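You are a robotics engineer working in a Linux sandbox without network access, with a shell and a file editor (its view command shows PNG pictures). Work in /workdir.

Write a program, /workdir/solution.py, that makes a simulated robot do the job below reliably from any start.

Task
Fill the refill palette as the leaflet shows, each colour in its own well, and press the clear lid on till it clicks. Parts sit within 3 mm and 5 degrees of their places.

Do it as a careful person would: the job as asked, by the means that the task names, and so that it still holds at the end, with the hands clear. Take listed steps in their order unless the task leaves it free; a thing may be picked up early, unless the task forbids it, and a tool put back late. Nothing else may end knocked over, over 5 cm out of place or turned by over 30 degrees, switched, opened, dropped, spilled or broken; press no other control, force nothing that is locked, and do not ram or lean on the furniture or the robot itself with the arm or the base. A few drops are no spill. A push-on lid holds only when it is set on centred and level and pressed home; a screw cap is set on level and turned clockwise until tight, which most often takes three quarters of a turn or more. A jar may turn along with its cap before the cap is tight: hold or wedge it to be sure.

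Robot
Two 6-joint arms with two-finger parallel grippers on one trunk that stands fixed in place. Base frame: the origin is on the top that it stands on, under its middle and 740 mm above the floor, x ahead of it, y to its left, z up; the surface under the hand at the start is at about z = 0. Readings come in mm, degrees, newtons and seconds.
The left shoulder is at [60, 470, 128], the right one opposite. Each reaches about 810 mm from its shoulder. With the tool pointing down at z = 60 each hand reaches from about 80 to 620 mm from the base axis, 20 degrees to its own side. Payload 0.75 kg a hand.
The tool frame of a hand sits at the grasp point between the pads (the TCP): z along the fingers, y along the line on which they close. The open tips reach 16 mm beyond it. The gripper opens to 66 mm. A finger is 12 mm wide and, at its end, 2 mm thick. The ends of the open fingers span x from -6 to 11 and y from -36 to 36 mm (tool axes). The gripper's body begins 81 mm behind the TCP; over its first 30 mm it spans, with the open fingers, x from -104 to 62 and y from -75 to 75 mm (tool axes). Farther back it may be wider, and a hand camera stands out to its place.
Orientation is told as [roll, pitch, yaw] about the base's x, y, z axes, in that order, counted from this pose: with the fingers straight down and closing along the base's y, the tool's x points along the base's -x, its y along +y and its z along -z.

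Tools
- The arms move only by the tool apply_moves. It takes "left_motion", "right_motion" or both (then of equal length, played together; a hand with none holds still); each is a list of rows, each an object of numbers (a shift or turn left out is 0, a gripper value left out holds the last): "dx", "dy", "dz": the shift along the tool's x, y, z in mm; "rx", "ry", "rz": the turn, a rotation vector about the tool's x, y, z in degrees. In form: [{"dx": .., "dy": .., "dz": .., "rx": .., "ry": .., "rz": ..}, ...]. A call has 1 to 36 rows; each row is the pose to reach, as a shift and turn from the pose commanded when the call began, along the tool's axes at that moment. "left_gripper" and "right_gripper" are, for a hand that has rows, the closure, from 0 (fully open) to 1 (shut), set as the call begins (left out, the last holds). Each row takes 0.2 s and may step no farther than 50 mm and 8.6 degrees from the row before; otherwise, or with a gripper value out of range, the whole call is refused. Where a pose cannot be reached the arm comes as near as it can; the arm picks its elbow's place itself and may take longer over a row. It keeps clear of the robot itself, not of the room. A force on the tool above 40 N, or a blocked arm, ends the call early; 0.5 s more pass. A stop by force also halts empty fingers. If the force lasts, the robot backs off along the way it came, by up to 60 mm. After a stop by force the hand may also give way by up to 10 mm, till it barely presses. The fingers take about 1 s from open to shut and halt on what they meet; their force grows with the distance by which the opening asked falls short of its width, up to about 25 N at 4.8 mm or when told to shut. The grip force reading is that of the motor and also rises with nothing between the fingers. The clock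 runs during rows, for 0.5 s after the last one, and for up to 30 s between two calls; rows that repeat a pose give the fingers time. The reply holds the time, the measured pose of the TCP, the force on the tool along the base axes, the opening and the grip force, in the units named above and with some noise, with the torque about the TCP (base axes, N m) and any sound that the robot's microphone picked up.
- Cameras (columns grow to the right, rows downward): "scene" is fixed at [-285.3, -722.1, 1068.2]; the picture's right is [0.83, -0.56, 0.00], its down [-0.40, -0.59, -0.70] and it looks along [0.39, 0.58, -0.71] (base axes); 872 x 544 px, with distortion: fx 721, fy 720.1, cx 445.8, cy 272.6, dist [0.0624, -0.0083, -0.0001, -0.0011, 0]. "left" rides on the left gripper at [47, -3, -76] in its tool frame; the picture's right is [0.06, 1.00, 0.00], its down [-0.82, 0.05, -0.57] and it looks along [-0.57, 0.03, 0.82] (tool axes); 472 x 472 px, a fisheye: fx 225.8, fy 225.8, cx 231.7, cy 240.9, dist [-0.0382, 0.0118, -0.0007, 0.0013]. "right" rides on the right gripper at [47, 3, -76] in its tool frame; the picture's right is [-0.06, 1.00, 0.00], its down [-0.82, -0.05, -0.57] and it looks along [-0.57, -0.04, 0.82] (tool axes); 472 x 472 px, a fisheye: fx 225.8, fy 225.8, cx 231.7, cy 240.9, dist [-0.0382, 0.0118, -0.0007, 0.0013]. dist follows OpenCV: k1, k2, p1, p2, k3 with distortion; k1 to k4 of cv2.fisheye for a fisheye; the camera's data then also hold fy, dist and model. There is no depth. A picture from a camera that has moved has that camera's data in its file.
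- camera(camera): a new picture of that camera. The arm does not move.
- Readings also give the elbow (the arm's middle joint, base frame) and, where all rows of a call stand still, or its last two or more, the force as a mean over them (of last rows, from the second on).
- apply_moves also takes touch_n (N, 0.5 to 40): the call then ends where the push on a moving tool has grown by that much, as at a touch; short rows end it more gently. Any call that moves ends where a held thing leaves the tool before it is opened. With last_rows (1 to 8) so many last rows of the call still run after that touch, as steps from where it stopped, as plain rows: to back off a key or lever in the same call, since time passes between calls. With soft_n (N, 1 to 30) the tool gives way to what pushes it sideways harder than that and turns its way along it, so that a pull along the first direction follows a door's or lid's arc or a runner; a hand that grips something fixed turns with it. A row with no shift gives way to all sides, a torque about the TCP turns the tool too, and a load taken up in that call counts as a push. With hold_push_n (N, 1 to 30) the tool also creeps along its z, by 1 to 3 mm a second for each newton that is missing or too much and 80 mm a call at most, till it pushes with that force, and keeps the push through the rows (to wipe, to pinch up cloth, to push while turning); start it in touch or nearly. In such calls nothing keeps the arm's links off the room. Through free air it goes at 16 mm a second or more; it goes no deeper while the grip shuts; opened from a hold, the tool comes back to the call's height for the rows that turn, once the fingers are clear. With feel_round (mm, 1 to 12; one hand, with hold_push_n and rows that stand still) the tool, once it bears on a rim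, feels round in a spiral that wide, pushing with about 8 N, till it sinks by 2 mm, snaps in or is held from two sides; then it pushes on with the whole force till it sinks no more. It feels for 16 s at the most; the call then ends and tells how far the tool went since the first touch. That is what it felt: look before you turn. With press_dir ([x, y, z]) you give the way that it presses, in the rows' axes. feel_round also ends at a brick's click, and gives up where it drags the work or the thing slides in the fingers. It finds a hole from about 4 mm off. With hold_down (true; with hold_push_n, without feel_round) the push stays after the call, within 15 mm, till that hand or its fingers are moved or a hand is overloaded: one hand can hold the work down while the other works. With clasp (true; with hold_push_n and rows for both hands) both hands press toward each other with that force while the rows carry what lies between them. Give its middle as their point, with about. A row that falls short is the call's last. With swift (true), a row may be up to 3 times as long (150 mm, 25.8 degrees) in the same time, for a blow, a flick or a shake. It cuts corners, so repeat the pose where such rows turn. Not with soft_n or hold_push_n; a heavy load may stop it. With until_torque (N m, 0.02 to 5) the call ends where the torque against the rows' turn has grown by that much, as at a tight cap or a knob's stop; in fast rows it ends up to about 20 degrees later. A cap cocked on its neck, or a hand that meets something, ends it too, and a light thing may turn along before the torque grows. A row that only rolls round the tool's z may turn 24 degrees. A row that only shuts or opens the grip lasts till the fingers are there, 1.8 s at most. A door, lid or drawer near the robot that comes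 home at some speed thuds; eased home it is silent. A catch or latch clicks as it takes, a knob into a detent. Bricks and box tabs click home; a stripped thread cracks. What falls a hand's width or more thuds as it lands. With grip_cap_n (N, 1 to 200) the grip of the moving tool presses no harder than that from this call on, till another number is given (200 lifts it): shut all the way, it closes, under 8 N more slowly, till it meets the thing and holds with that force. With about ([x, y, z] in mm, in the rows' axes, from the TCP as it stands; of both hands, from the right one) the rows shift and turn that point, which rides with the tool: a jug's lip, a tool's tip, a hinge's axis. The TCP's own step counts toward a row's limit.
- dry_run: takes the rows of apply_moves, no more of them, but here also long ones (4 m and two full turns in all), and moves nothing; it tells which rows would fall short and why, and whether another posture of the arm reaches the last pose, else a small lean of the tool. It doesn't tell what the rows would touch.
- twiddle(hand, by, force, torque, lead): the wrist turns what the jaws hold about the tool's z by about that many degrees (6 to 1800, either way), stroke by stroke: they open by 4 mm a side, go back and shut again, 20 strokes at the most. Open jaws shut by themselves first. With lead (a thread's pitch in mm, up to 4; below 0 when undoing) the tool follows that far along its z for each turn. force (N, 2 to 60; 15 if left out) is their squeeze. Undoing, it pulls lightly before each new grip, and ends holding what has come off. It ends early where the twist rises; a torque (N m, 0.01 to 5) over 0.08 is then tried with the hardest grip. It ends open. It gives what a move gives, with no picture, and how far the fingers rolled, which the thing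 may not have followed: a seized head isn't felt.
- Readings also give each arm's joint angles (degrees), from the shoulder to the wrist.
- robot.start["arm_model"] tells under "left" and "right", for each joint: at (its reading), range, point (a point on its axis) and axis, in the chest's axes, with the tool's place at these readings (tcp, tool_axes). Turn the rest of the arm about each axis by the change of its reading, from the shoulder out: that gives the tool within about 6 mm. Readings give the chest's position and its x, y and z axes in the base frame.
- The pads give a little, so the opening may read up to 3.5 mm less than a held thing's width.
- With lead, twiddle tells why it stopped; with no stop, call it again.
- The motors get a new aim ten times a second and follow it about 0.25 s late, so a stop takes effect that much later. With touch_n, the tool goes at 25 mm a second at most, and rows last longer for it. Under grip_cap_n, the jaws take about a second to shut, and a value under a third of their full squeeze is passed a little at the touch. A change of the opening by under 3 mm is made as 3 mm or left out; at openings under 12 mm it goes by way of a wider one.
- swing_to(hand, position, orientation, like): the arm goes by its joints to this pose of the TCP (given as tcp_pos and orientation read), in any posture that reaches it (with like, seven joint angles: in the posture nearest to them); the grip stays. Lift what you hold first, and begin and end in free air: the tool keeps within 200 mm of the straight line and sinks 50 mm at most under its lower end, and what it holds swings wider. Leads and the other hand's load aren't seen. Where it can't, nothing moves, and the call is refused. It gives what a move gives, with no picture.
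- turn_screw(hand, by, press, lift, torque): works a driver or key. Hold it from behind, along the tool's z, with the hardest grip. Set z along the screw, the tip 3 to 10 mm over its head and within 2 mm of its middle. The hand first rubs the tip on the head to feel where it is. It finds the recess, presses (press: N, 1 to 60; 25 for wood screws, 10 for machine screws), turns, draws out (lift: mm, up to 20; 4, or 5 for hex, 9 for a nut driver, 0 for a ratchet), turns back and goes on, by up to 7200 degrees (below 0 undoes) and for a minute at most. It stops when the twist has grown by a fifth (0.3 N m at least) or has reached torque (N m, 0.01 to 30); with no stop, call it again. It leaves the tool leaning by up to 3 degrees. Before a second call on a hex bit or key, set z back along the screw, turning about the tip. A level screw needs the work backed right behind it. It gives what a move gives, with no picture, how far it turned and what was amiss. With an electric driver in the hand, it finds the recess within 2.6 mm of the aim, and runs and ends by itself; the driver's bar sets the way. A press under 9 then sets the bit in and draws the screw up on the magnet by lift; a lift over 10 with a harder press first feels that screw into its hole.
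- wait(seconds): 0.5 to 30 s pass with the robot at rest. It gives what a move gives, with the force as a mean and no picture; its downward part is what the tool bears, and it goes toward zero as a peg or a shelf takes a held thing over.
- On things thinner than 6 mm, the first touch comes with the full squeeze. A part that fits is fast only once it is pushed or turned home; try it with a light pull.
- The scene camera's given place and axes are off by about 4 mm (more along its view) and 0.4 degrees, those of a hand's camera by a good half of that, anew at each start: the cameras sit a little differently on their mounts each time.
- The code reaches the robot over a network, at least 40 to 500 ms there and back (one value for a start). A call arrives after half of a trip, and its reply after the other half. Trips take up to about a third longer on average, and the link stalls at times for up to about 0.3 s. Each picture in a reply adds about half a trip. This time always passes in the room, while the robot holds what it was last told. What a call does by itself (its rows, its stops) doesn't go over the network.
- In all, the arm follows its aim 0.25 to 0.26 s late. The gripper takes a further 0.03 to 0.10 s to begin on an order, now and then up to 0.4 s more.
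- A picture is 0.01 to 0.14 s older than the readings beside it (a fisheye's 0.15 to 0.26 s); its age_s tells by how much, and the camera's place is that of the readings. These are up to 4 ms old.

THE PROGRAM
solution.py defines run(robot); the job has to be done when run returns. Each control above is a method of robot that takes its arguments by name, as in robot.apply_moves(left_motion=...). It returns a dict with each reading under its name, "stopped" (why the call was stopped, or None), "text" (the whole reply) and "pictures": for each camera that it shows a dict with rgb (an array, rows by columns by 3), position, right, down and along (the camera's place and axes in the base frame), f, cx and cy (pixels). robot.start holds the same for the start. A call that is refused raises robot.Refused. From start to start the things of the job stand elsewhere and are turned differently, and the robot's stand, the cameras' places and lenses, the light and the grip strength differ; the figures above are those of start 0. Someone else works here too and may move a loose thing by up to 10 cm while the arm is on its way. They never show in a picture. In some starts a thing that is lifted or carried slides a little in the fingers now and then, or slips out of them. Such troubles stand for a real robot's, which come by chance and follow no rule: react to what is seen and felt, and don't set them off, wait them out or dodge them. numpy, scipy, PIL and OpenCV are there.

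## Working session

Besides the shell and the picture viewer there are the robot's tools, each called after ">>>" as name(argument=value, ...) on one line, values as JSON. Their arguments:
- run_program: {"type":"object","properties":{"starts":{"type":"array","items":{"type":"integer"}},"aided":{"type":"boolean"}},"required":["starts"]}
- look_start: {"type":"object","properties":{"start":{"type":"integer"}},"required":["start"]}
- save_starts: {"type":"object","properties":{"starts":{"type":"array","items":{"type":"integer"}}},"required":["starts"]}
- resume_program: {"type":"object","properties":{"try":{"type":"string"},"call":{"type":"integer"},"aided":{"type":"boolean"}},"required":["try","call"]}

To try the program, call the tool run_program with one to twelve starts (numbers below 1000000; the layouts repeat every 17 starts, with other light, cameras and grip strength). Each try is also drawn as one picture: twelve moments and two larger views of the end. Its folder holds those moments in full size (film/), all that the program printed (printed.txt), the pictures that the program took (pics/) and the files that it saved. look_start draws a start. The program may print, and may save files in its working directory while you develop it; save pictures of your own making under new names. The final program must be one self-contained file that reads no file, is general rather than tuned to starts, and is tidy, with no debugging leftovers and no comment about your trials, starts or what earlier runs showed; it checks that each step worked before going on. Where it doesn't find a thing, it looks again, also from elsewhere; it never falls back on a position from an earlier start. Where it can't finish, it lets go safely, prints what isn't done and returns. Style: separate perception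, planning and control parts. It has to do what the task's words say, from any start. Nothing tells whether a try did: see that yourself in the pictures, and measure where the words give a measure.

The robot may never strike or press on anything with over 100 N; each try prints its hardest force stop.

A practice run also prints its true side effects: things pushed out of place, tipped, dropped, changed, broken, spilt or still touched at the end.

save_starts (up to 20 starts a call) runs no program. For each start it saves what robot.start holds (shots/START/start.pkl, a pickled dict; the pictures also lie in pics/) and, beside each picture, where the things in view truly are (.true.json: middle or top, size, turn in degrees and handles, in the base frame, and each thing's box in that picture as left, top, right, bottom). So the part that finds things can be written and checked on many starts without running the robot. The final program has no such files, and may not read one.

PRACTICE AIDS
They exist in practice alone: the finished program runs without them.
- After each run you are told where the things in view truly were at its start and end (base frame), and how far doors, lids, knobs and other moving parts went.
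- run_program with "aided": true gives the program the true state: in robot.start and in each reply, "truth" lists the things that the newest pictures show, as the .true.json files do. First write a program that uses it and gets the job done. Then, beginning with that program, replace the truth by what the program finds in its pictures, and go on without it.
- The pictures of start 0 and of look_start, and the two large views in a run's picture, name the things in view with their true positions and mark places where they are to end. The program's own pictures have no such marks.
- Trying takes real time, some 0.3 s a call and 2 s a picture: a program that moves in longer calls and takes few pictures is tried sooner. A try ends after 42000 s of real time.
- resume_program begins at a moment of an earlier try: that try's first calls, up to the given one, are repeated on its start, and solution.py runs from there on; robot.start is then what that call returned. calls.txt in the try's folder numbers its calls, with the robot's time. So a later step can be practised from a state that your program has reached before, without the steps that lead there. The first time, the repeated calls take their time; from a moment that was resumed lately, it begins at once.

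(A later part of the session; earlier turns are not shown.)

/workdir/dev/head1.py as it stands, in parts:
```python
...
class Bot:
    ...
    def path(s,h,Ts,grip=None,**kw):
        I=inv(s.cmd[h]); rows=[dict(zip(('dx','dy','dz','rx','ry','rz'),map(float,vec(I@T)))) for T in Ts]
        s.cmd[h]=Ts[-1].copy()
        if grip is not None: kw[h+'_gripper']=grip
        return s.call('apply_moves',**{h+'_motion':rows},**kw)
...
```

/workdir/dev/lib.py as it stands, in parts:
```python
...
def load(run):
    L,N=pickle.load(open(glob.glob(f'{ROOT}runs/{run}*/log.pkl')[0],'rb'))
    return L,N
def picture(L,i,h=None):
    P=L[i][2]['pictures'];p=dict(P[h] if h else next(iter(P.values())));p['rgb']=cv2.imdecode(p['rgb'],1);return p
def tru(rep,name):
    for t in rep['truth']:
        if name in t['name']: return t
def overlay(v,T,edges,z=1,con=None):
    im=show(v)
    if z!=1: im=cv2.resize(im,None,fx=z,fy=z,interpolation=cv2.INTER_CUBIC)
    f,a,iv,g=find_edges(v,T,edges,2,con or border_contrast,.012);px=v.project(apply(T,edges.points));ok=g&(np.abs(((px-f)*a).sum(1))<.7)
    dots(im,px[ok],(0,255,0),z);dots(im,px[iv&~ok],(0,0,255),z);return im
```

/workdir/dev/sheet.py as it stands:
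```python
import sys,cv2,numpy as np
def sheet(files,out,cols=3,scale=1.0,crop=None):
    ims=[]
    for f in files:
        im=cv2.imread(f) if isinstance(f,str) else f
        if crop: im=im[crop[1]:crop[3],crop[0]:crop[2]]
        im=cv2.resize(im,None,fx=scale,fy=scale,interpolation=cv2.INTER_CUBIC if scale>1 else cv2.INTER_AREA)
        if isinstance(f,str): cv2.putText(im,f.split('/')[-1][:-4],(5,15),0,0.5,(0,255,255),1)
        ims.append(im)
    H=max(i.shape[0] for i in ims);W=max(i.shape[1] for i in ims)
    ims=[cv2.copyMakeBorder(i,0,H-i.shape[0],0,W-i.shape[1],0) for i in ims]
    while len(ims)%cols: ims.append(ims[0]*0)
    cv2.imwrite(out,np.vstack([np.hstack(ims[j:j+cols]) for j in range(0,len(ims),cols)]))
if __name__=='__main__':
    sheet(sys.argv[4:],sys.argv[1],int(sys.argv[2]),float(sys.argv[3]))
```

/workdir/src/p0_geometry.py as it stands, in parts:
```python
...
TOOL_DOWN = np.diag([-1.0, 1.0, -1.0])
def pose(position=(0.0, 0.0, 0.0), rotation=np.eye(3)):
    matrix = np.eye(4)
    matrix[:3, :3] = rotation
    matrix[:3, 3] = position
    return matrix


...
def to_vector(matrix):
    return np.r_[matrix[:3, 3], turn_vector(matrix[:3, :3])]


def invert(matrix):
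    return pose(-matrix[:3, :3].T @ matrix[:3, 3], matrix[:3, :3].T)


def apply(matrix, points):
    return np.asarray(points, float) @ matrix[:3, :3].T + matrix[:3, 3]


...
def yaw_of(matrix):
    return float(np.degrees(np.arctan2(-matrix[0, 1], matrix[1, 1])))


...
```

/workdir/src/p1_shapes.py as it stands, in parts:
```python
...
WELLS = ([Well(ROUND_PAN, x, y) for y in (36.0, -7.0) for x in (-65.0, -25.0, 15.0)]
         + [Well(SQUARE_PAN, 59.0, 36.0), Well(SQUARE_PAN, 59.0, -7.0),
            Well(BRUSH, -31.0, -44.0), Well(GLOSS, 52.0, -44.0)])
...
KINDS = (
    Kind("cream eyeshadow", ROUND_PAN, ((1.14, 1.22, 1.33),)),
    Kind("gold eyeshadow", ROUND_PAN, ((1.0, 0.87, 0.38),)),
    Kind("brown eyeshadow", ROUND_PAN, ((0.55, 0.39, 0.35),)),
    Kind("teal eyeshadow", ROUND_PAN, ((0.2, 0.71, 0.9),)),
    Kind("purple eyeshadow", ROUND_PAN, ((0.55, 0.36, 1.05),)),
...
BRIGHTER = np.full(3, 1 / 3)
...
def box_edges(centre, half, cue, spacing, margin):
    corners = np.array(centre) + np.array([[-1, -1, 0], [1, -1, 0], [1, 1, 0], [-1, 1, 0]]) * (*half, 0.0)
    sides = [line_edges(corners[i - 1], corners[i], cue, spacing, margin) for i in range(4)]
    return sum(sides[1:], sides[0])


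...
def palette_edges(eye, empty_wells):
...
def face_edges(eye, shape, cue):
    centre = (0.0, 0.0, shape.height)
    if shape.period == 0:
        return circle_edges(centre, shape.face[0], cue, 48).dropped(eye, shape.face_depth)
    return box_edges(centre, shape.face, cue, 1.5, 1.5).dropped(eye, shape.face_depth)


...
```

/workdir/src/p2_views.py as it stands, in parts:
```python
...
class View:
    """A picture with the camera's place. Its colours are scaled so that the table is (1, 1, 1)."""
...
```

View /workdir/tmp/a.png

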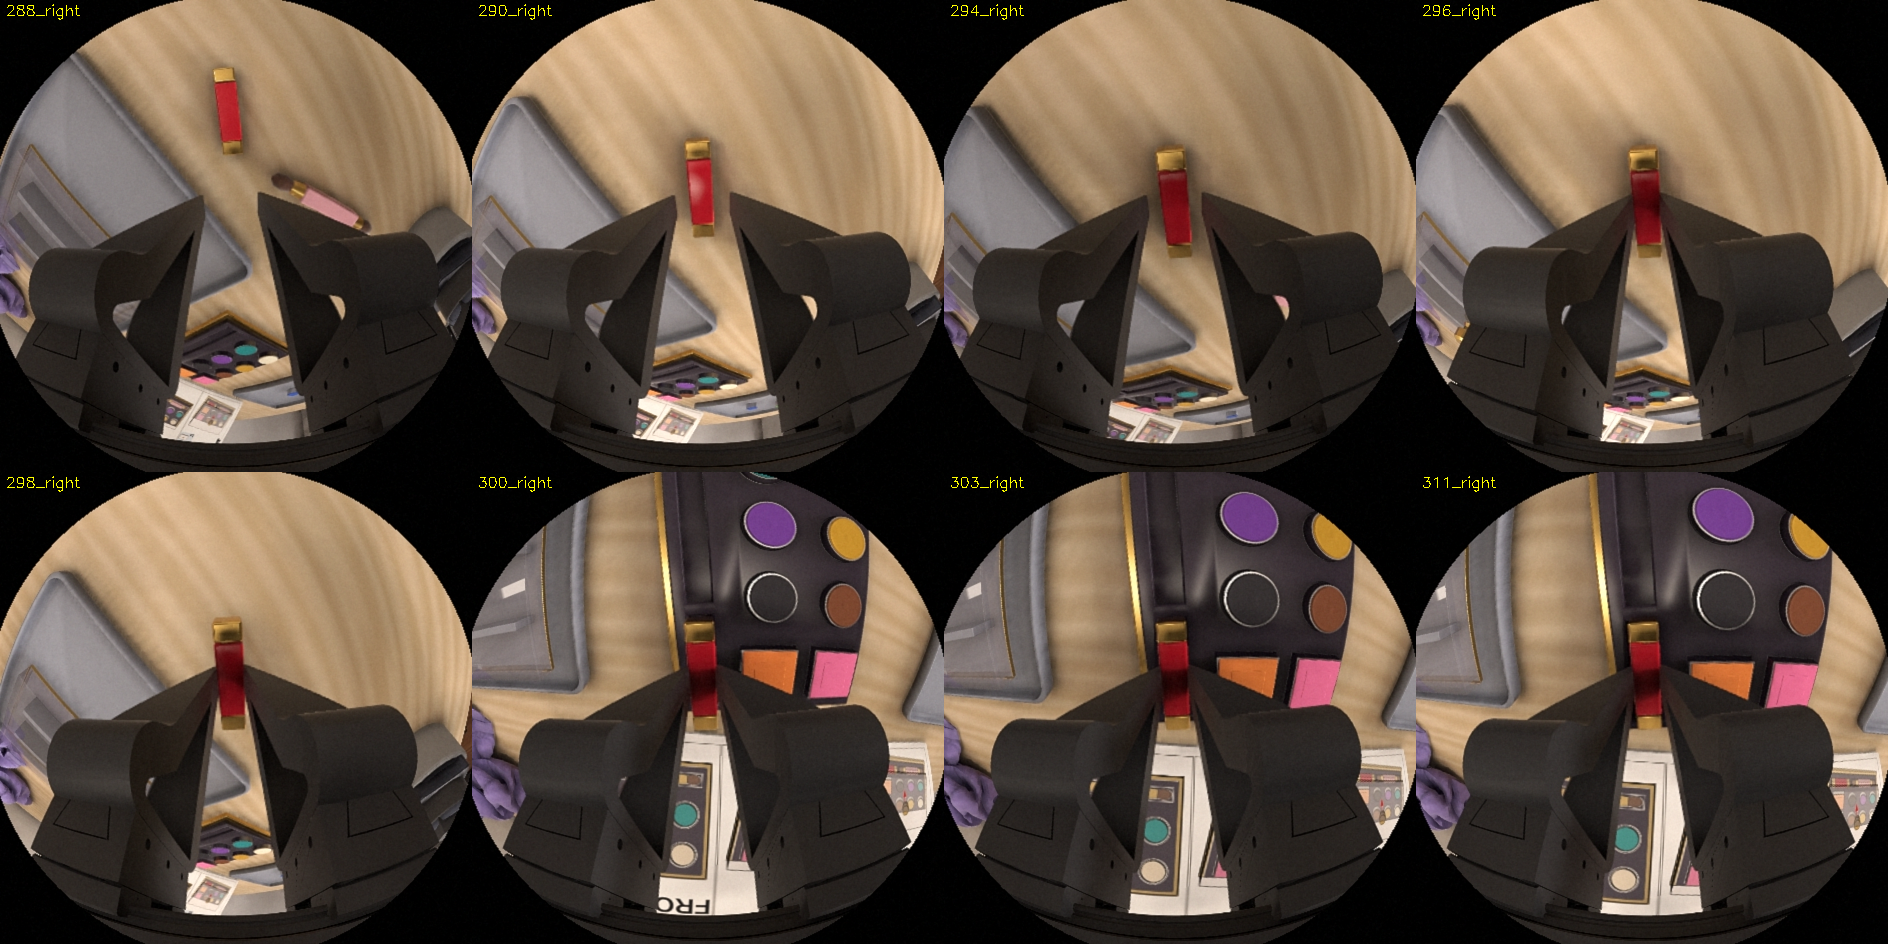

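>>> run_program(starts=[1,5,7,12], aided=true)

```text
start 1: the program ran to its end; ended at 363 s after 256 calls; force stops 0; side effects: none; picture: runs/012_start1/film.png
truly, at the start (base frame, mm): refill palette middle [252.0, 33.0, 7.0], turned -76.0 degrees; cream eyeshadow refill middle [66.0, 191.0, 6.0], turned 16.0 degrees; gold eyeshadow refill middle [283.0, 217.0, 10.0], turned -94.0 degrees; brown eyeshadow refill middle [293.0, 361.0, 10.0], turned -94.0 degrees; teal eyeshadow refill middle [83.0, 315.0, 6.0], turned -10.0 degrees; purple eyeshadow refill middle [239.0, 364.0, 10.0], turned -94.0 degrees; black eyeshadow refill middle [289.0, 313.0, 10.0], turned -94.0 degrees; pink blusher refill middle [344.0, 245.0, 10.0], turned -90.0 degrees; orange blusher refill middle [349.0, 325.0, 10.0], turned -99.0 degrees; double-ended brush middle [121.0, -162.0, 6.0], turned 6.0 degrees; mini lip gloss middle [208.0, -226.0, 10.0], turned -3.0 degrees; clear palette lid middle [310.0, -210.0, 28.0], turned -90.0 degrees; palette leaflet middle [520.0, 62.0, 133.0], turned -88.0 degrees; lid tray middle [280.0, -210.0, 13.0], turned -90.0 degrees; green eyeshadow refill middle [236.0, 317.0, 10.0], turned -94.0 degrees; refill tray middle [290.0, 289.0, 7.0], turned -94.0 degrees
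truly, at the end (base frame, mm): refill palette middle [252.0, 34.0, 7.0], turned -76.0 degrees; cream eyeshadow refill middle [270.0, 105.0, 14.0], turned 165.0 degrees; gold eyeshadow refill middle [281.0, 67.0, 14.0], turned 10.0 degrees; brown eyeshadow refill middle [293.0, 361.0, 10.0], turned -94.0 degrees; teal eyeshadow refill middle [229.0, 95.0, 14.0], turned 138.0 degrees; purple eyeshadow refill middle [239.0, 56.0, 14.0], turned 85.0 degrees; black eyeshadow refill middle [249.0, 18.0, 14.0], turned -157.0 degrees; pink blusher refill middle [301.0, -15.0, 14.0], turned 14.0 degrees; orange blusher refill middle [260.0, -25.0, 14.0], turned -76.0 degrees; double-ended brush middle [201.0, 54.0, 16.0], turned 104.0 degrees; mini lip gloss middle [208.0, -226.0, 10.0], turned -3.0 degrees; clear palette lid middle [310.0, -210.0, 28.0], turned -90.0 degrees; blue plug middle [350.0, -536.0, 5.0], turned -90.0 degrees; lit mirror middle [475.0, -542.0, 105.0], turned -90.0 degrees; blue plug middle [349.0, -604.0, 5.0], turned -90.0 degrees; blue lead middle [246.0, -570.0, 2.0]
cream  z -2.0 gap 0.3 left 0.1 open 24.2 True True l -0.6 2.2 [-0.  -0.4  1.2 -0.3 -0.2  0. ] None
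gold e z 3.4 gap 0.5 left -0.7 open 24.7 True True l 0.7 1.8 [ 0.5 -0.4  0.8  0.4 -0.2  0.5] [ 0.3 -0.1  0.4  0.1  0.1 -0. ]
brown eyeshadow not seen 2
teal e z -1.6 gap 0.8 left -0.1 open 24.4 True True l -0.4 0.7 [ 0.6 -0.4 -0.3 -0.5 -0.4  0.2] [-0.1 -0.3  0.4  0.1 -0.  -0. ]
purple z 2.4 gap 0.5 left -0.3 open 24.4 True True l 1.2 0.0 [-0.8 -0.2 -1.  -0.4  0.2  0.5] [-0.2  0.1  0.7 -0.  -0.  -0. ]
black  z 4.6 gap 0.6 left -0.3 open 24.4 True True l 1.4 2.5 [-1.1  0.7  1.5  0.2  0.9 -1.2] [-0.2  0.2  0.9  0.1 -0.  -0. ]
orange z 4.1 gap 0.6 left -1.9 open 30.9 True True l 1.6 1.1 [ 1.3  0.3  0.1  0.  -0.4 -0.1] [-0.3 -0.   1.  -0.  -0.1 -0.4]
pink b z 2.9 gap 0.6 left -2.1 open 30.9 True True l 1.3 2.1 [ 1.1  1.4  1.1 -0.4 -0.7  0.2] [ 0.1  0.3  0.1  0.2  0.1 -0.2]
lip gloss not seen 2
brush z 3.8 gap 0.2 left -0.8 open 10.9 True True l 3.1 99.0 [ 1.3  0.5  5.1  0.  -0.2  0.3] [ 0.  -0.2 -3.3 -0.   0.  -0.3]
calls 257 pics 86 real 444 cpu 16

start 5: the program ran to its end; ended at 459 s after 271 calls; force stops 0; side effects: pal brush is still touched; picture: runs/012_start5/film.png
truly, at the start (base frame, mm): refill palette middle [303.0, 16.0, 7.0], turned 10.0 degrees; cream eyeshadow refill middle [83.0, 243.0, 6.0], turned 66.0 degrees; gold eyeshadow refill middle [283.0, 213.0, 10.0], turned -90.0 degrees; brown eyeshadow refill middle [283.0, 357.0, 10.0], turned -90.0 degrees; teal eyeshadow refill middle [98.0, 176.0, 6.0], turned -96.0 degrees; purple eyeshadow refill middle [229.0, 357.0, 10.0], turned -90.0 degrees; black eyeshadow refill middle [283.0, 309.0, 10.0], turned -90.0 degrees; pink blusher refill middle [342.0, 245.0, 10.0], turned -86.0 degrees; orange blusher refill middle [342.0, 325.0, 10.0], turned -95.0 degrees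; double-ended brush middle [97.0, -115.0, 6.0], turned -58.0 degrees; mini lip gloss middle [121.0, -207.0, 6.0], turned 62.0 degrees; clear palette lid middle [310.0, -210.0, 28.0], turned -90.0 degrees; palette leaflet middle [517.0, 69.0, 133.0], turned -89.0 degrees; lid tray middle [280.0, -210.0, 13.0], turned -90.0 degrees; green eyeshadow refill middle [229.0, 309.0, 10.0], turned -90.0 degrees; blue eyeshadow refill middle [283.0, 261.0, 10.0], turned -90.0 degrees
truly, at the end (base frame, mm): refill palette middle [302.0, 17.0, 7.0], turned 10.0 degrees; cream eyeshadow refill middle [232.0, 42.0, 14.0], turned -43.0 degrees; gold eyeshadow refill middle [271.0, 49.0, 14.0], turned 86.0 degrees; brown eyeshadow refill middle [311.0, 55.0, 14.0], turned -4.0 degrees; teal eyeshadow refill middle [240.0, 0.0, 14.0], turned -175.0 degrees; purple eyeshadow refill middle [279.0, 6.0, 14.0], turned 159.0 degrees; black eyeshadow refill middle [318.0, 13.0, 14.0], turned -93.0 degrees; pink blusher refill middle [354.0, 63.0, 14.0], turned 100.0 degrees; orange blusher refill middle [361.0, 21.0, 14.0], turned 100.0 degrees; double-ended brush middle [96.0, -116.0, 34.0], turned -60.0 degrees; mini lip gloss middle [121.0, -207.0, 6.0], turned 62.0 degrees; clear palette lid middle [310.0, -210.0, 28.0], turned -90.0 degrees; lid tray middle [280.0, -210.0, 13.0], turned -90.0 degrees; green eyeshadow refill middle [229.0, 309.0, 10.0], turned -90.0 degrees; refill tray middle [285.0, 285.0, 7.0], turned -90.0 degrees; blue eyeshadow refill middle [283.0, 261.0, 10.0], turned -90.0 degrees
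cream  z 0.2 gap 0.1 left -0.6 open 24.4 True True l 1.1 1.2 [-0.4 -0.8  0.2 -0.3  0.3 -0.2] [ 0.4 -0.2  3.3  0.2  0.1 -0. ]
gold e z 3.0 gap 0.2 left -0.3 open 24.4 True True l 1.2 1.6 [ 0.3 -0.5  0.6 -0.8 -0.5 -0.2] [ 0.4 -0.1  1.   0.   0.1 -0. ]
brown  z 3.5 gap 0.2 left -1.1 open 24.8 True True l -1.3 1.3 [-0.5  0.4  0.3 -0.  -0.6  0.1] [ 0.  -0.2  1.   0.1  0.  -0. ]
teal e z 1.3 gap 0.4 left -0.9 open 24.4 True True l 2.7 99.0 [-1.2  0.3  4.7  0.3  0.5  0.3] [-0.1  0.3  0.5  0.  -0.  -0. ]
purple z 4.0 gap 1.2 left -0.9 open 24.8 True True l 2.2 99.0 [-1.8 -0.5  4.2 -0.1  0.7 -0.3] [ 0.  -0.3  0.4  0.1 -0.  -0. ]
black  z 2.9 gap 0.2 left -0.4 open 24.4 True True l 2.1 99.0 [0.2 0.9 4.1 0.5 0.1 0.2] [ 0.1  0.4  1.3 -0.   0.1 -0. ]
orange z 2.3 gap 0.1 left 0.7 open 31.0 True True l 1.0 1.9 [ 0.3 -0.2  0.9 -0.3 -0.2  0.4] [ 0.3 -0.3  0.7  0.1  0.1  0. ]
pink b z 3.0 gap 0.1 left -0.5 open 31.0 True True l 1.5 2.1 [ 0.   0.5  1.1 -0.1  0.  -0. ] [ 0.1 -0.5  0.5  0.3  0.2  0.1]
lip gloss not seen
Traceback (most recent call last):
  File "solution.py", line 1082, in run
    try: _run(_Spy(robot))
         ~~~~^^^^^^^^^^^^^
  File "solution.py", line 1034, in run
    seat=plan_placing(a,S,part,held);go(a,raised(S.palette@seat@invert(held),25),below=held[2,3],step=30)
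                                                 ~~~~~~~~~^~~~~
ValueError: matmul: Input operand 1 does not have enough dimensions (has 0, gufunc core with signature (n?,k),(k,m?)->(n?,m?) requires 1)

calls 272 pics 87 real 517 cpu 18

start 7: the program ran to its end; ended at 403 s after 238 calls; force stops 0; side effects: none; picture: runs/012_start7/film.png
truly, at the start (base frame, mm): refill palette middle [252.0, 48.0, 7.0], turned -109.0 degrees; cream eyeshadow refill middle [111.0, 329.0, 6.0], turned -127.0 degrees; gold eyeshadow refill middle [289.0, 214.0, 10.0], turned -89.0 degrees; brown eyeshadow refill middle [285.0, 358.0, 10.0], turned -89.0 degrees; teal eyeshadow refill middle [138.0, 224.0, 6.0], turned 41.0 degrees; purple eyeshadow refill middle [231.0, 357.0, 10.0], turned -89.0 degrees; black eyeshadow refill middle [286.0, 310.0, 10.0], turned -89.0 degrees; pink blusher refill middle [347.0, 248.0, 10.0], turned -85.0 degrees; orange blusher refill middle [345.0, 328.0, 10.0], turned -94.0 degrees; double-ended brush middle [208.0, -168.0, 10.0], turned -90.0 degrees; mini lip gloss middle [82.0, -193.0, 6.0], turned -166.0 degrees; clear palette lid middle [310.0, -210.0, 28.0], turned -90.0 degrees; palette leaflet middle [512.0, 76.0, 133.0], turned -89.0 degrees; lid tray middle [280.0, -210.0, 13.0], turned -90.0 degrees; blue eyeshadow refill middle [288.0, 262.0, 10.0], turned -89.0 degrees; refill tray middle [289.0, 286.0, 7.0], turned -89.0 degrees
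truly, at the end (base frame, mm): refill palette middle [252.0, 49.0, 7.0], turned -109.0 degrees; cream eyeshadow refill middle [307.0, 99.0, 14.0], turned -25.0 degrees; gold eyeshadow refill middle [294.0, 62.0, 14.0], turned -17.0 degrees; brown eyeshadow refill middle [281.0, 24.0, 14.0], turned -110.0 degrees; teal eyeshadow refill middle [266.0, 113.0, 14.0], turned -172.0 degrees; purple eyeshadow refill middle [253.0, 76.0, 14.0], turned 14.0 degrees; black eyeshadow refill middle [240.0, 38.0, 14.0], turned 177.0 degrees; pink blusher refill middle [267.0, -18.0, 14.0], turned 71.0 degrees; orange blusher refill middle [226.0, -4.0, 14.0], turned -109.0 degrees; double-ended brush middle [208.0, -168.0, 10.0], turned -90.0 degrees; mini lip gloss middle [82.0, -193.0, 6.0], turned -166.0 degrees; clear palette lid middle [310.0, -210.0, 28.0], turned -90.0 degrees; lid tray middle [280.0, -210.0, 13.0], turned -90.0 degrees; blue eyeshadow refill middle [288.0, 262.0, 10.0], turned -89.0 degrees; palette leaflet middle [512.0, 76.0, 133.0], turned -89.0 degrees; green eyeshadow refill middle [232.0, 309.0, 10.0], turned -89.0 degrees
cream  z -1.7 gap 0.6 left -1.6 open 24.5 True True l 0.8 0.9 [ 0.5  0.2 -0.1  0.2 -0.6  0.2] [-0.1 -0.   4.4  0.2 -0.1 -0. ]
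gold e z 3.3 gap 0.4 left -0.5 open 24.5 True True l 1.0 1.4 [ 0.8  0.3  0.4  0.3 -0.5  0.2] [ 0.4 -0.   0.9  0.   0.1 -0. ]
brown  z 2.9 gap 0.1 left -1.4 open 24.5 True True l 2.8 99.0 [ 0.6 -0.4  4.8 -0.  -0.1  0.7] [-0.4 -0.1  0.9  0.1 -0.1 -0. ]
teal e z -0.5 gap 0.1 left -1.0 open 24.5 True True l 0.3 1.2 [-0.1 -0.1  0.2 -0.4 -0.4  0.1] [-0.4 -0.   1.   0.1 -0.1 -0. ]
purple z 3.1 gap 0.2 left -1.1 open 24.5 True True l 0.9 2.5 [-0.9  0.1  1.4  0.2 -0.4  1.4] [ 0.4  0.   1.2  0.1  0.1 -0. ]
black  z 3.2 gap 0.1 left -1.6 open 24.5 True True l -0.7 2.1 [-0.7 -0.4  1.1 -0.5  0.7 -0.1] [-0.2  0.1  1.3  0.1 -0.  -0. ]
orange z 2.1 gap 0.4 left -1.5 open 31.0 True True l 0.8 3.2 [-1.  -0.1  2.2  1.1  1.2  0. ] [-0.3 -0.2  1.1  0.3  0.1 -0.2]
pink b z 1.8 gap 0.3 left -2.1 open 31.0 True True l 1.7 4.8 [-0.3  0.4  3.8 -0.6 -0.6  0.2] [ 0.3 -0.5  5.4  0.3  0.2  0.3]
Traceback (most recent call last):
  File "solution.py", line 1082, in run
    try: _run(_Spy(robot))
         ~~~~^^^^^^^^^^^^^
  File "solution.py", line 1020, in run
    g=plan_grasp(a,S,part);go(a,look_pose(g),opening=w+2*APPROACH_GAP)
                                ~~~~~~~~~^^^
  File "solution.py", line 777, in look_pose
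    return raised(grasp @ pose((-CAMERA_OFFSET, 0.0, 0.0)), LOOK_HEIGHT)
                  ~~~~~~^~~~~~~~~~~~~~~~~~~~~~~~~~~~~~~~~~
ValueError: matmul: Input operand 0 does not have enough dimensions (has 0, gufunc core with signature (n?,k),(k,m?)->(n?,m?) requires 1)

calls 239 pics 81 real 485 cpu 15

start 12: the program ran to its end; ended at 356 s after 250 calls; force stops 0; side effects: none; picture: runs/012_start12/film.png
truly, at the start (base frame, mm): refill palette middle [260.0, 46.0, 7.0], turned 83.0 degrees; cream eyeshadow refill middle [123.0, 187.0, 6.0], turned 125.0 degrees; gold eyeshadow refill middle [286.0, 209.0, 10.0], turned -92.0 degrees; brown eyeshadow refill middle [290.0, 353.0, 10.0], turned -92.0 degrees; teal eyeshadow refill middle [62.0, 213.0, 6.0], turned 130.0 degrees; purple eyeshadow refill middle [237.0, 355.0, 10.0], turned -92.0 degrees; black eyeshadow refill middle [289.0, 305.0, 10.0], turned -92.0 degrees; pink blusher refill middle [346.0, 239.0, 10.0], turned -88.0 degrees; orange blusher refill middle [348.0, 319.0, 10.0], turned -97.0 degrees; double-ended brush middle [116.0, -128.0, 6.0], turned 176.0 degrees; mini lip gloss middle [108.0, -193.0, 6.0], turned -107.0 degrees; clear palette lid middle [310.0, -210.0, 28.0], turned -90.0 degrees; palette leaflet middle [514.0, 66.0, 133.0], turned -90.0 degrees; lid tray middle [280.0, -210.0, 13.0], turned -90.0 degrees; blue eyeshadow refill middle [287.0, 257.0, 10.0], turned -92.0 degrees; green eyeshadow refill middle [235.0, 307.0, 10.0], turned -92.0 degrees
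truly, at the end (base frame, mm): refill palette middle [260.0, 46.0, 7.0], turned 82.0 degrees; cream eyeshadow refill middle [216.0, -14.0, 14.0], turned 88.0 degrees; gold eyeshadow refill middle [221.0, 26.0, 14.0], turned 171.0 degrees; brown eyeshadow refill middle [226.0, 66.0, 14.0], turned 111.0 degrees; teal eyeshadow refill middle [258.0, -19.0, 14.0], turned 138.0 degrees; purple eyeshadow refill middle [264.0, 21.0, 14.0], turned -132.0 degrees; black eyeshadow refill middle [269.0, 61.0, 14.0], turned -9.0 degrees; pink blusher refill middle [232.0, 110.0, 14.0], turned 172.0 degrees; orange blusher refill middle [275.0, 109.0, 18.0], turned 82.0 degrees; double-ended brush middle [116.0, -128.0, 6.0], turned 176.0 degrees; mini lip gloss middle [108.0, -193.0, 6.0], turned -107.0 degrees; clear palette lid middle [310.0, -210.0, 28.0], turned -90.0 degrees; lid tray middle [280.0, -210.0, 13.0], turned -90.0 degrees; palette leaflet middle [514.0, 66.0, 133.0], turned -90.0 degrees; blue eyeshadow refill middle [287.0, 257.0, 10.0], turned -92.0 degrees; green eyeshadow refill middle [235.0, 307.0, 10.0], turned -92.0 degrees
cream  z -1.4 gap 0.2 left -1.4 open 24.3 True True l 1.3 1.4 [-0.   0.   0.4  0.8  0.8 -0.3] [-0.4 -1.   3.9  0.3 -0.1 -0. ]
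gold e z 4.4 gap 0.4 left 0.3 open 24.4 True True l 0.2 1.1 [-0.3  0.7  0.1 -0.2  0.4 -0.5] [ 0.4  0.2 -0.3 -0.   0.1  0. ]
brown  z 5.5 gap 0.2 left -1.4 open 24.4 True True l -0.2 1.9 [-1.2 -0.1  0.9 -0.4  0.3  0.8] [-0.1 -0.4 -0.2  0.1 -0.   0. ]
teal e z 0.8 gap 0.1 left -0.3 open 24.4 True True l 1.3 3.6 [-0.5  1.3  2.6  0.7 -0.  -0.2] [-0.2  0.4 -0.2 -0.1 -0.1  0. ]
purple z 2.4 gap 0.3 left -0.7 open 24.4 True True l 1.9 3.5 [-0.  -0.3  2.5  0.5  1.1 -0.7] [ 0.3  0.  -0.3  0.   0.   0. ]
black  z 4.5 gap 0.1 left -0.4 open 24.4 True True l 0.6 1.7 [ 0.2  0.   0.7  0.4 -0.9 -0.3] [ 0.4  0.  -0.1 -0.   0.1  0. ]
orange z 4.0 gap 0.1 left -0.4 open 30.8 True True l 3.3 99.0 [-0.2 -0.5  5.3 -0.3  0.4  0.4] [-1.  -0.4  1.7  0.2  0.4 -0.1]
pink b z 3.6 gap 0.3 left -0.6 open 30.8 True True l 1.2 0.3 [-1.   0.3 -0.7 -0.4  0.7 -0.1] [ 0.3 -1.1  5.3  0.3  0.3 -0.6]
Traceback (most recent call last):
  File "solution.py", line 1082, in run
    try: _run(_Spy(robot))
         ~~~~^^^^^^^^^^^^^
  File "solution.py", line 1020, in run
    g=plan_grasp(a,S,part);go(a,look_pose(g),opening=w+2*APPROACH_GAP)
                                ~~~~~~~~~^^^
  File "solution.py", line 777, in look_pose
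    return raised(grasp @ pose((-CAMERA_OFFSET, 0.0, 0.0)), LOOK_HEIGHT)
                  ~~~~~~^~~~~~~~~~~~~~~~~~~~~~~~~~~~~~~~~~
ValueError: matmul: Input operand 0 does not have enough dimensions (has 0, gufunc core with signature (n?,k),(k,m?)->(n?,m?) requires 1)

calls 251 pics 81 real 424 cpu 14
```

```bash
cd /workdir && ls runs | tail -5 && cat > dev/v1.py <<'E'
import sys;sys.path.insert(0,'/workdir/dev')
from lib import *
for s in (1,5,7,12):
    L,N=load(f'012_start{s}')
    print('start',s,len(L),len(N))
    for i,k,d in N:
        if k=='cal': print(' cal',d['hand'],round(d['sup'],2),d['off'],round(d['lift'],2),d['pal'][:3,3],round(yaw_of(d['pal']),2))
    print([ (i,k,d.get('part')) for i,k,d in N if 'fit' in d and d['fit'] is None])
E
python3 dev/v1.py
```

```text
011_start5
012_start1
012_start12
012_start5
012_start7
start 1 257 116
 cal left 0.87 [ 0.   -0.09 -0.03  0.22  1.07  0.02] 0.27 [247.88  32.68  -0.01] -74.69
 cal left 0.81 [ 0.   -0.18  0.45  0.33  0.91 -1.63] 1.8 [247.41  33.75   0.  ] -76.2
 cal left 0.93 [ 0.    0.06 -0.05  0.44  0.89 -2.4 ] 1.31 [248.14  31.45  -0.07] -76.95
 cal left 0.9 [ 0.    0.05 -0.21  0.44  1.03 -2.31] 0.42 [247.76  31.43   0.11] -76.9
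 cal right 0.84 [ 0.   -0.05  0.02 -1.78  1.79 -0.11] 0.23 [253.16  28.59  -0.01] -73.54
 cal right 0.88 [ 0.    0.08 -0.29 -2.12  1.87  3.19] 0.09 [253.47  29.42  -0.08] -76.9
 cal right 0.93 [ 0.    0.04 -0.29 -2.08  1.87  3.18] -0.3 [253.25  29.55   0.22] -76.88
 cal right 0.9 [ 0.    0.01 -0.29 -2.08  1.88  3.15] -0.66 [253.44  29.     0.36] -76.85
[(27, 'carry25', 'cream eyeshadow'), (29, 'carry13', 'cream eyeshadow'), (37, 'after', 'cream eyeshadow'), (67, 'hover', 'brown eyeshadow'), (77, 'shut', 'teal eyeshadow'), (79, 'lifted', 'teal eyeshadow'), (81, 'carry25', 'teal eyeshadow'), (109, 'carry25', 'purple eyeshadow'), (111, 'carry13', 'purple eyeshadow'), (129, 'down', 'black eyeshadow'), (131, 'shut', 'black eyeshadow'), (137, 'carry13', 'black eyeshadow'), (155, 'in', 'black eyeshadow'), (165, 'down', 'orange blusher'), (167, 'shut', 'orange blusher'), (169, 'lifted', 'orange blusher'), (171, 'carry25', 'orange blusher'), (173, 'carry13', 'orange blusher'), (185, 'in', 'orange blusher'), (196, 'down', 'pink blusher'), (198, 'shut', 'pink blusher'), (200, 'lifted', 'pink blusher'), (202, 'carry25', 'pink blusher'), (204, 'carry13', 'pink blusher'), (214, 'in', 'pink blusher'), (230, 'hover', 'lip gloss'), (237, 'down', 'brush'), (239, 'shut', 'brush'), (241, 'lifted', 'brush')]
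start 5 272 119
 cal left 0.88 [ 0.    0.19  0.09 -5.33 -0.52  0.16] -0.36 [322.41  30.98   0.01] 6.8
 cal left 0.86 [ 0.    0.23  0.07 -5.09 -0.63  5.56] 0.82 [318.09  28.35  -0.29] 12.18
 cal left 0.85 [ 0.    0.4  -0.41 -5.04 -0.58  4.63] -0.3 [318.95  26.91   0.61] 11.19
 cal left 0.85 [ 0.    0.4  -0.42 -5.06 -0.63  4.63] -0.46 [319.08  26.29   0.14] 11.14
 cal right 0.67 [ 0.   -0.06  0.01  3.07  1.4   0.17] 0.22 [288.55  24.01  -0.01] 11.9
 cal right 0.8 [ 0.   -0.13  0.36  2.66  1.2   1.17] 1.58 [290.27  23.22  -0.19] 10.75
 cal right 0.97 [ 0.   -0.08  0.26  2.46  1.34  1.51] 1.39 [290.6   22.79   0.16] 10.36
 cal right 0.79 [ 0.   -0.17  0.36  2.49  1.5   1.32] 0.94 [287.09  20.71   0.93] -169.62
[(28, 'carry25', 'cream eyeshadow'), (30, 'carry13', 'cream eyeshadow'), (37, 'in', 'cream eyeshadow'), (259, 'look', 'lip gloss')]
start 7 239 112
 cal left 0.95 [ 0.   -0.05 -0.01  0.52  0.59  0.01] 0.15 [248.41  45.96  -0.  ] -108.32
 cal left 0.86 [ 0.   -0.28  0.58  0.44  0.26  0.28] 1.05 [248.05  46.83   0.1 ] -108.03
 cal left 0.99 [ 0.    0.04 -0.07  0.6   0.72 -0.53] 0.15 [248.36  45.69   0.34] -108.89
 cal left 0.93 [ 0.   -0.01 -0.07  0.59  0.71 -0.51] -0.3 [248.45  45.59   0.28] -108.84
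 cal right 0.93 [ 0.   -0.21 -0.06 -1.47  1.27 -0.09] 0.44 [251.53  47.36  -0.01] 71.2
 cal right 0.93 [ 0.    0.04 -0.6  -1.78  1.39 -0.44] 0.45 [253.46  47.72  -1.71] -109.02
 cal right 0.9 [ 0.    0.13 -0.68 -1.92  1.44 -0.24] 1.0 [253.67  47.62  -0.02] 70.65
 cal right 0.92 [ 0.    0.14 -0.7  -2.06  1.48 -0.16] 1.15 [255.04  46.74  -0.06] -109.59
[(21, 'down', 'cream eyeshadow'), (23, 'shut', 'cream eyeshadow'), (25, 'lifted', 'cream eyeshadow'), (27, 'carry25', 'cream eyeshadow'), (29, 'carry13', 'cream eyeshadow'), (37, 'in', 'cream eyeshadow'), (54, 'carry25', 'gold eyeshadow'), (56, 'carry13', 'gold eyeshadow'), (62, 'in', 'gold eyeshadow'), (99, 'shut', 'teal eyeshadow'), (161, 'carry13', 'black eyeshadow'), (211, 'shut', 'pink blusher'), (213, 'lifted', 'pink blusher'), (226, 'in', 'pink blusher')]
start 12 251 112
 cal left 0.92 [ 0.   -0.14 -0.08 -1.27  0.08 -0.01] 0.26 [262.25  47.36  -0.01] 82.99
 cal left 0.97 [ 0.   -0.26  0.28 -1.34 -0.04  0.29] 0.73 [261.81  48.13   0.19] 83.41
 cal left 0.93 [ 0.    0.04 -0.19 -1.29  0.17 -0.12] 0.85 [262.52  47.06  -0.03] 83.08
 cal left 0.87 [ 0.    0.01 -0.26 -1.29  0.24 -0.11] 0.19 [262.16  46.89   0.33] 82.78
 cal right 0.9 [ 0.   -0.06 -0.07  1.81 -1.54 -0.1 ] -0.03 [263.29  47.99   0.  ] 88.7
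 cal right 0.92 [ 0.   -0.03 -0.06  1.24 -1.89  5.79] 0.64 [264.3   48.52  -0.26] 82.64
 cal right 0.6 [ 0.    0.2  -0.51  1.14 -1.72  7.07] 0.58 [265.19  48.37  -3.94] 80.69
 cal right 0.89 [ 0.    0.17 -0.45  1.03 -1.78  7.17] 0.44 [266.78  49.45   0.51] 81.3
[(22, 'shut', 'cream eyeshadow'), (26, 'carry25', 'cream eyeshadow'), (28, 'carry13', 'cream eyeshadow'), (54, 'carry25', 'gold eyeshadow'), (56, 'carry13', 'gold eyeshadow'), (63, 'in', 'gold eyeshadow'), (79, 'carry25', 'brown eyeshadow'), (81, 'carry13', 'brown eyeshadow'), (87, 'in', 'brown eyeshadow'), (106, 'carry13', 'teal eyeshadow'), (118, 'in', 'teal eyeshadow'), (226, 'lifted', 'pink blusher'), (228, 'carry25', 'pink blusher'), (230, 'carry13', 'pink blusher'), (237, 'in', 'pink blusher')]
```

```bash
cd /workdir && cat > dev/v2.py <<'E'
import sys;sys.path.insert(0,'/workdir/dev')
from lib import *
KD={k.name:k for k in KINDS}
ims=[]
for s in (1,7,12):
    L,N=load(f'012_start{s}')
    for i,k,d in N:
        if 'fit' in d and d['fit'] is None and k in('carry25','hover','lifted','after'):
            p=picture(L,i);im=p['rgb'][90:270,140:320,::-1]
            im=cv2.resize(im,None,fx=1.5,fy=1.5,interpolation=cv2.INTER_CUBIC).copy()
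            cv2.putText(im,f"{s}/{i} {k} {d['part'][:6]}",(3,14),0,.5,(0,255,255),1);ims.append(im)
print(len(ims));sheet(ims,'tmp/a.png',6)
E
python3 dev/v2.py
```

```text
21
```

View /workdir/tmp/a.png

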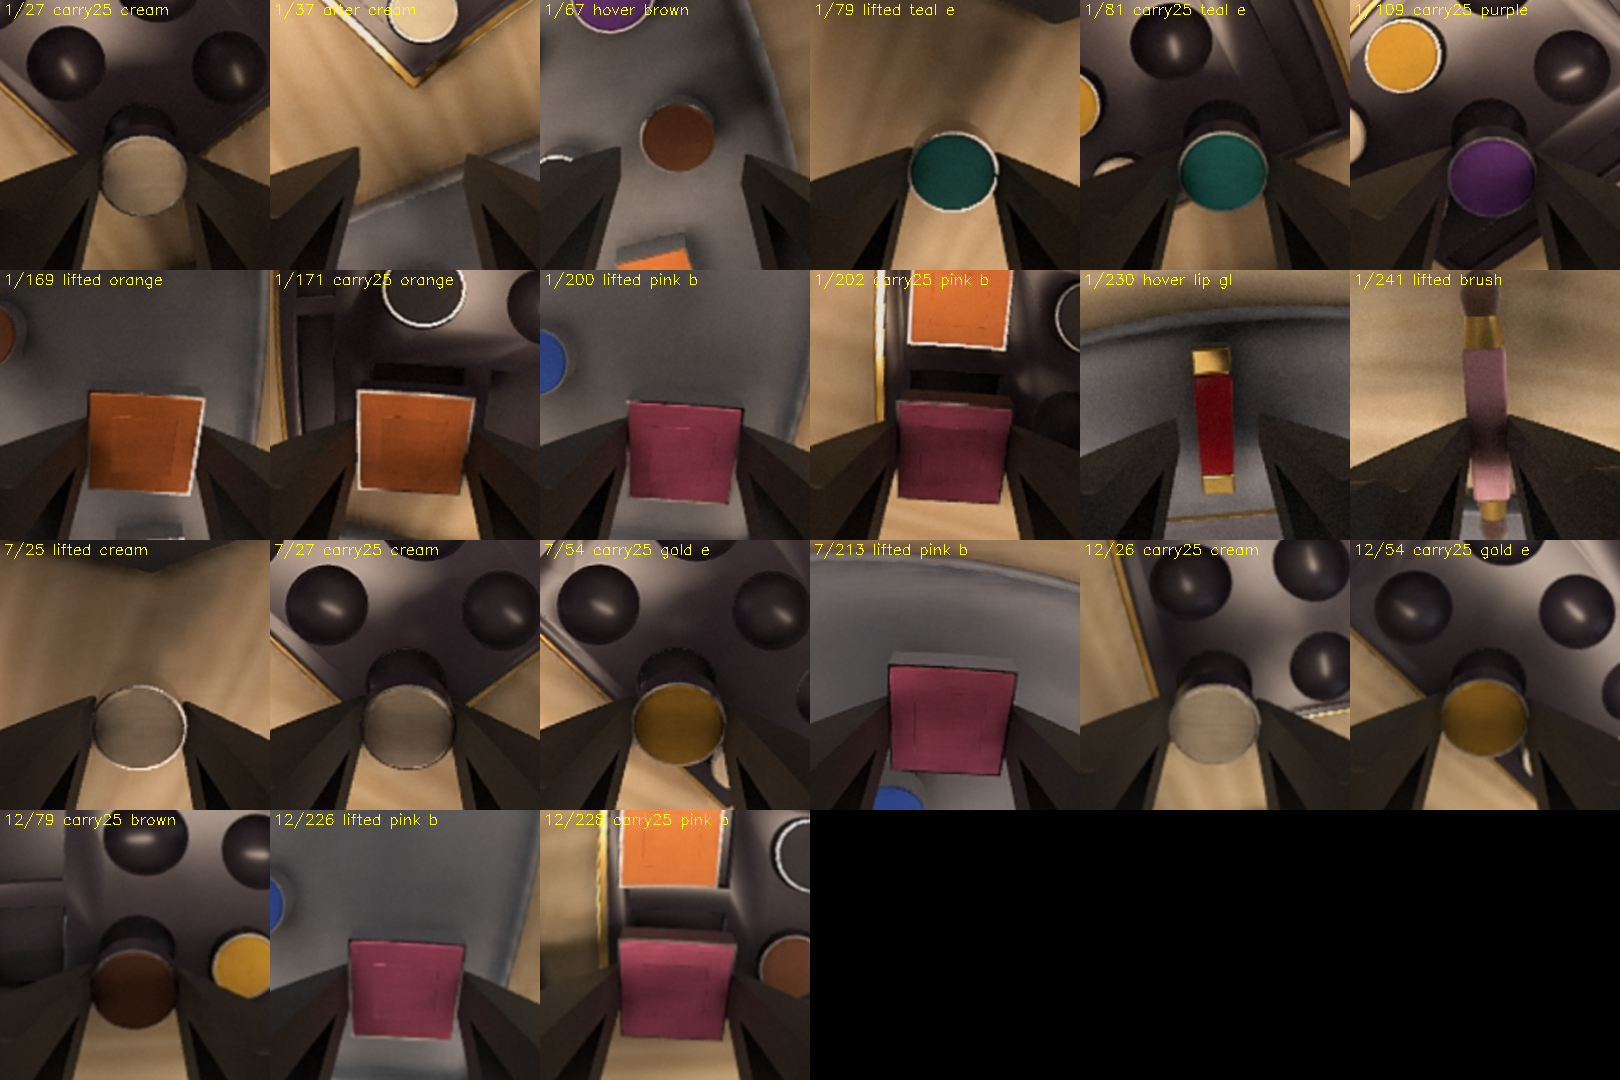

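```bash
cd /workdir && cat > dev/v3.py <<'E'
import sys;sys.path.insert(0,'/workdir/dev')
from lib import *
KD={k.name:k for k in KINDS}
s,name=int(sys.argv[1]),sys.argv[2]
L,N=load(f'012_start{s}')
ims=[];pal=None
for i,k,d in N:
    if name in d.get('part','') and 'fit' in d:
        K=KD[d['part']];f=d['fit'];p=picture(L,i);v=View(p,d['place'],d['mount'],d['opening'])
        t=tru(L[i][2],name);tp=tru(L[i][2],'refill palette')
        if k.startswith('pal'):
            pal=f['pose'];print(i,k,to_vector(pal),round(f['support'],2),f['count'],f['doubt'],tp and (tp['centre'],tp['yaw']))
            W=[w for w in WELLS if any(w.x==q['x'] and w.y==q['y'] for q in d['wells'])]
            if k=='pal13':
                im=overlay(v,pal,palette_edges(apply(invert(pal),v.eye),W)+box_edges((59,-7,14),(17.5,17.5),BRIGHTER,2,1),2);ims.append(im)
            continue
        print(i,k,f and to_vector(invert(d['tool'])@f['pose']@pose(rotation=TOOL_DOWN)),f and to_vector(f['pose']),f and round(f['support'],2),t and (t['centre'],t['yaw'],t['tilt']))
        if k in('in',) and f:
            im=overlay(v,f['pose'],face_edges(apply(invert(f['pose']),v.eye),K.shape,BRIGHTER),2);ims.append(im)
sheet(ims,'tmp/a.png',2)
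E
python3 dev/v3.py 12 orange
```

```text
186 look [ 49.84   5.42  69.13   0.33  -0.75 176.76] [349.88 321.61   4.71  -0.01  -0.01  83.27] 0.96 ([348.0, 319.0, 10.0], -97.0, 0)
188 hover [  2.58  -0.15  40.72  -0.04   0.21 179.72] [349.82 321.96   4.67   0.01  -0.05  83.5 ] 1.0 ([348.0, 319.0, 10.0], -97.0, 0)
192 down [   4.31    0.83   22.91    0.02   -0.7  -179.86] [350.16 322.22   5.03   0.05  -0.1   83.72] 0.89 ([348.0, 319.0, 10.0], -97.0, 0)
194 shut [   4.22   -0.06   22.88   -0.33   -0.22 -179.59] [349.2  322.01   5.28   0.38  -0.14  83.55] 0.83 ([347.0, 319.0, 11.0], -96.0, 0)
196 lifted [  3.43   0.05  23.66   0.9   -1.63 178.93] [349.03 321.24  34.76   1.33   0.37  85.11] 0.82 ([347.0, 319.0, 41.0], -96.0, 0)
199 carry25 [  3.56   0.04  23.87  -0.48   0.67 179.68] [277.71 105.31  33.73   0.25   0.22 -96.29] 0.92 ([275.0, 104.0, 40.0], 83.0, 0)
199 pal25 [262.05  47.77   0.82  -0.12   0.09  82.76] 0.88 84 [0.73 0.1  0.17 0.2  0.17 0.14] ([260.0, 46.0, 7.0], 82.0)
201 carry13 [  3.71   0.19  23.59  -0.39   0.87 179.61] [276.96 104.64  22.41  -0.11  -0.16 -97.36] 0.96 ([275.0, 104.0, 29.0], 82.0, 0)
201 pal13 [262.89  51.82   0.56  -0.17   0.13  82.72] 0.92 81 [0.48 0.1  0.15 0.2  0.16 0.14] ([260.0, 46.0, 7.0], 82.0)
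207 in [  4.27   0.38  22.4   -0.21   1.39 179.35] [276.59 109.25  14.85  -0.36   0.6  -96.63] 0.96 ([275.0, 109.0, 20.0], 82.0, 2)
210 palafter [263.15  46.88   0.07  -0.07  -0.01  83.06] 0.89 134 [0.12 0.14 0.24 0.2  0.18 0.14] ([260.0, 46.0, 7.0], 82.0)
210 after [ 53.07   2.11  75.53  -1.21   1.1  179.7 ] [276.95 105.63   9.77   0.5    0.04 -97.08] 0.55 ([275.0, 109.0, 18.0], 82.0, 13)
```

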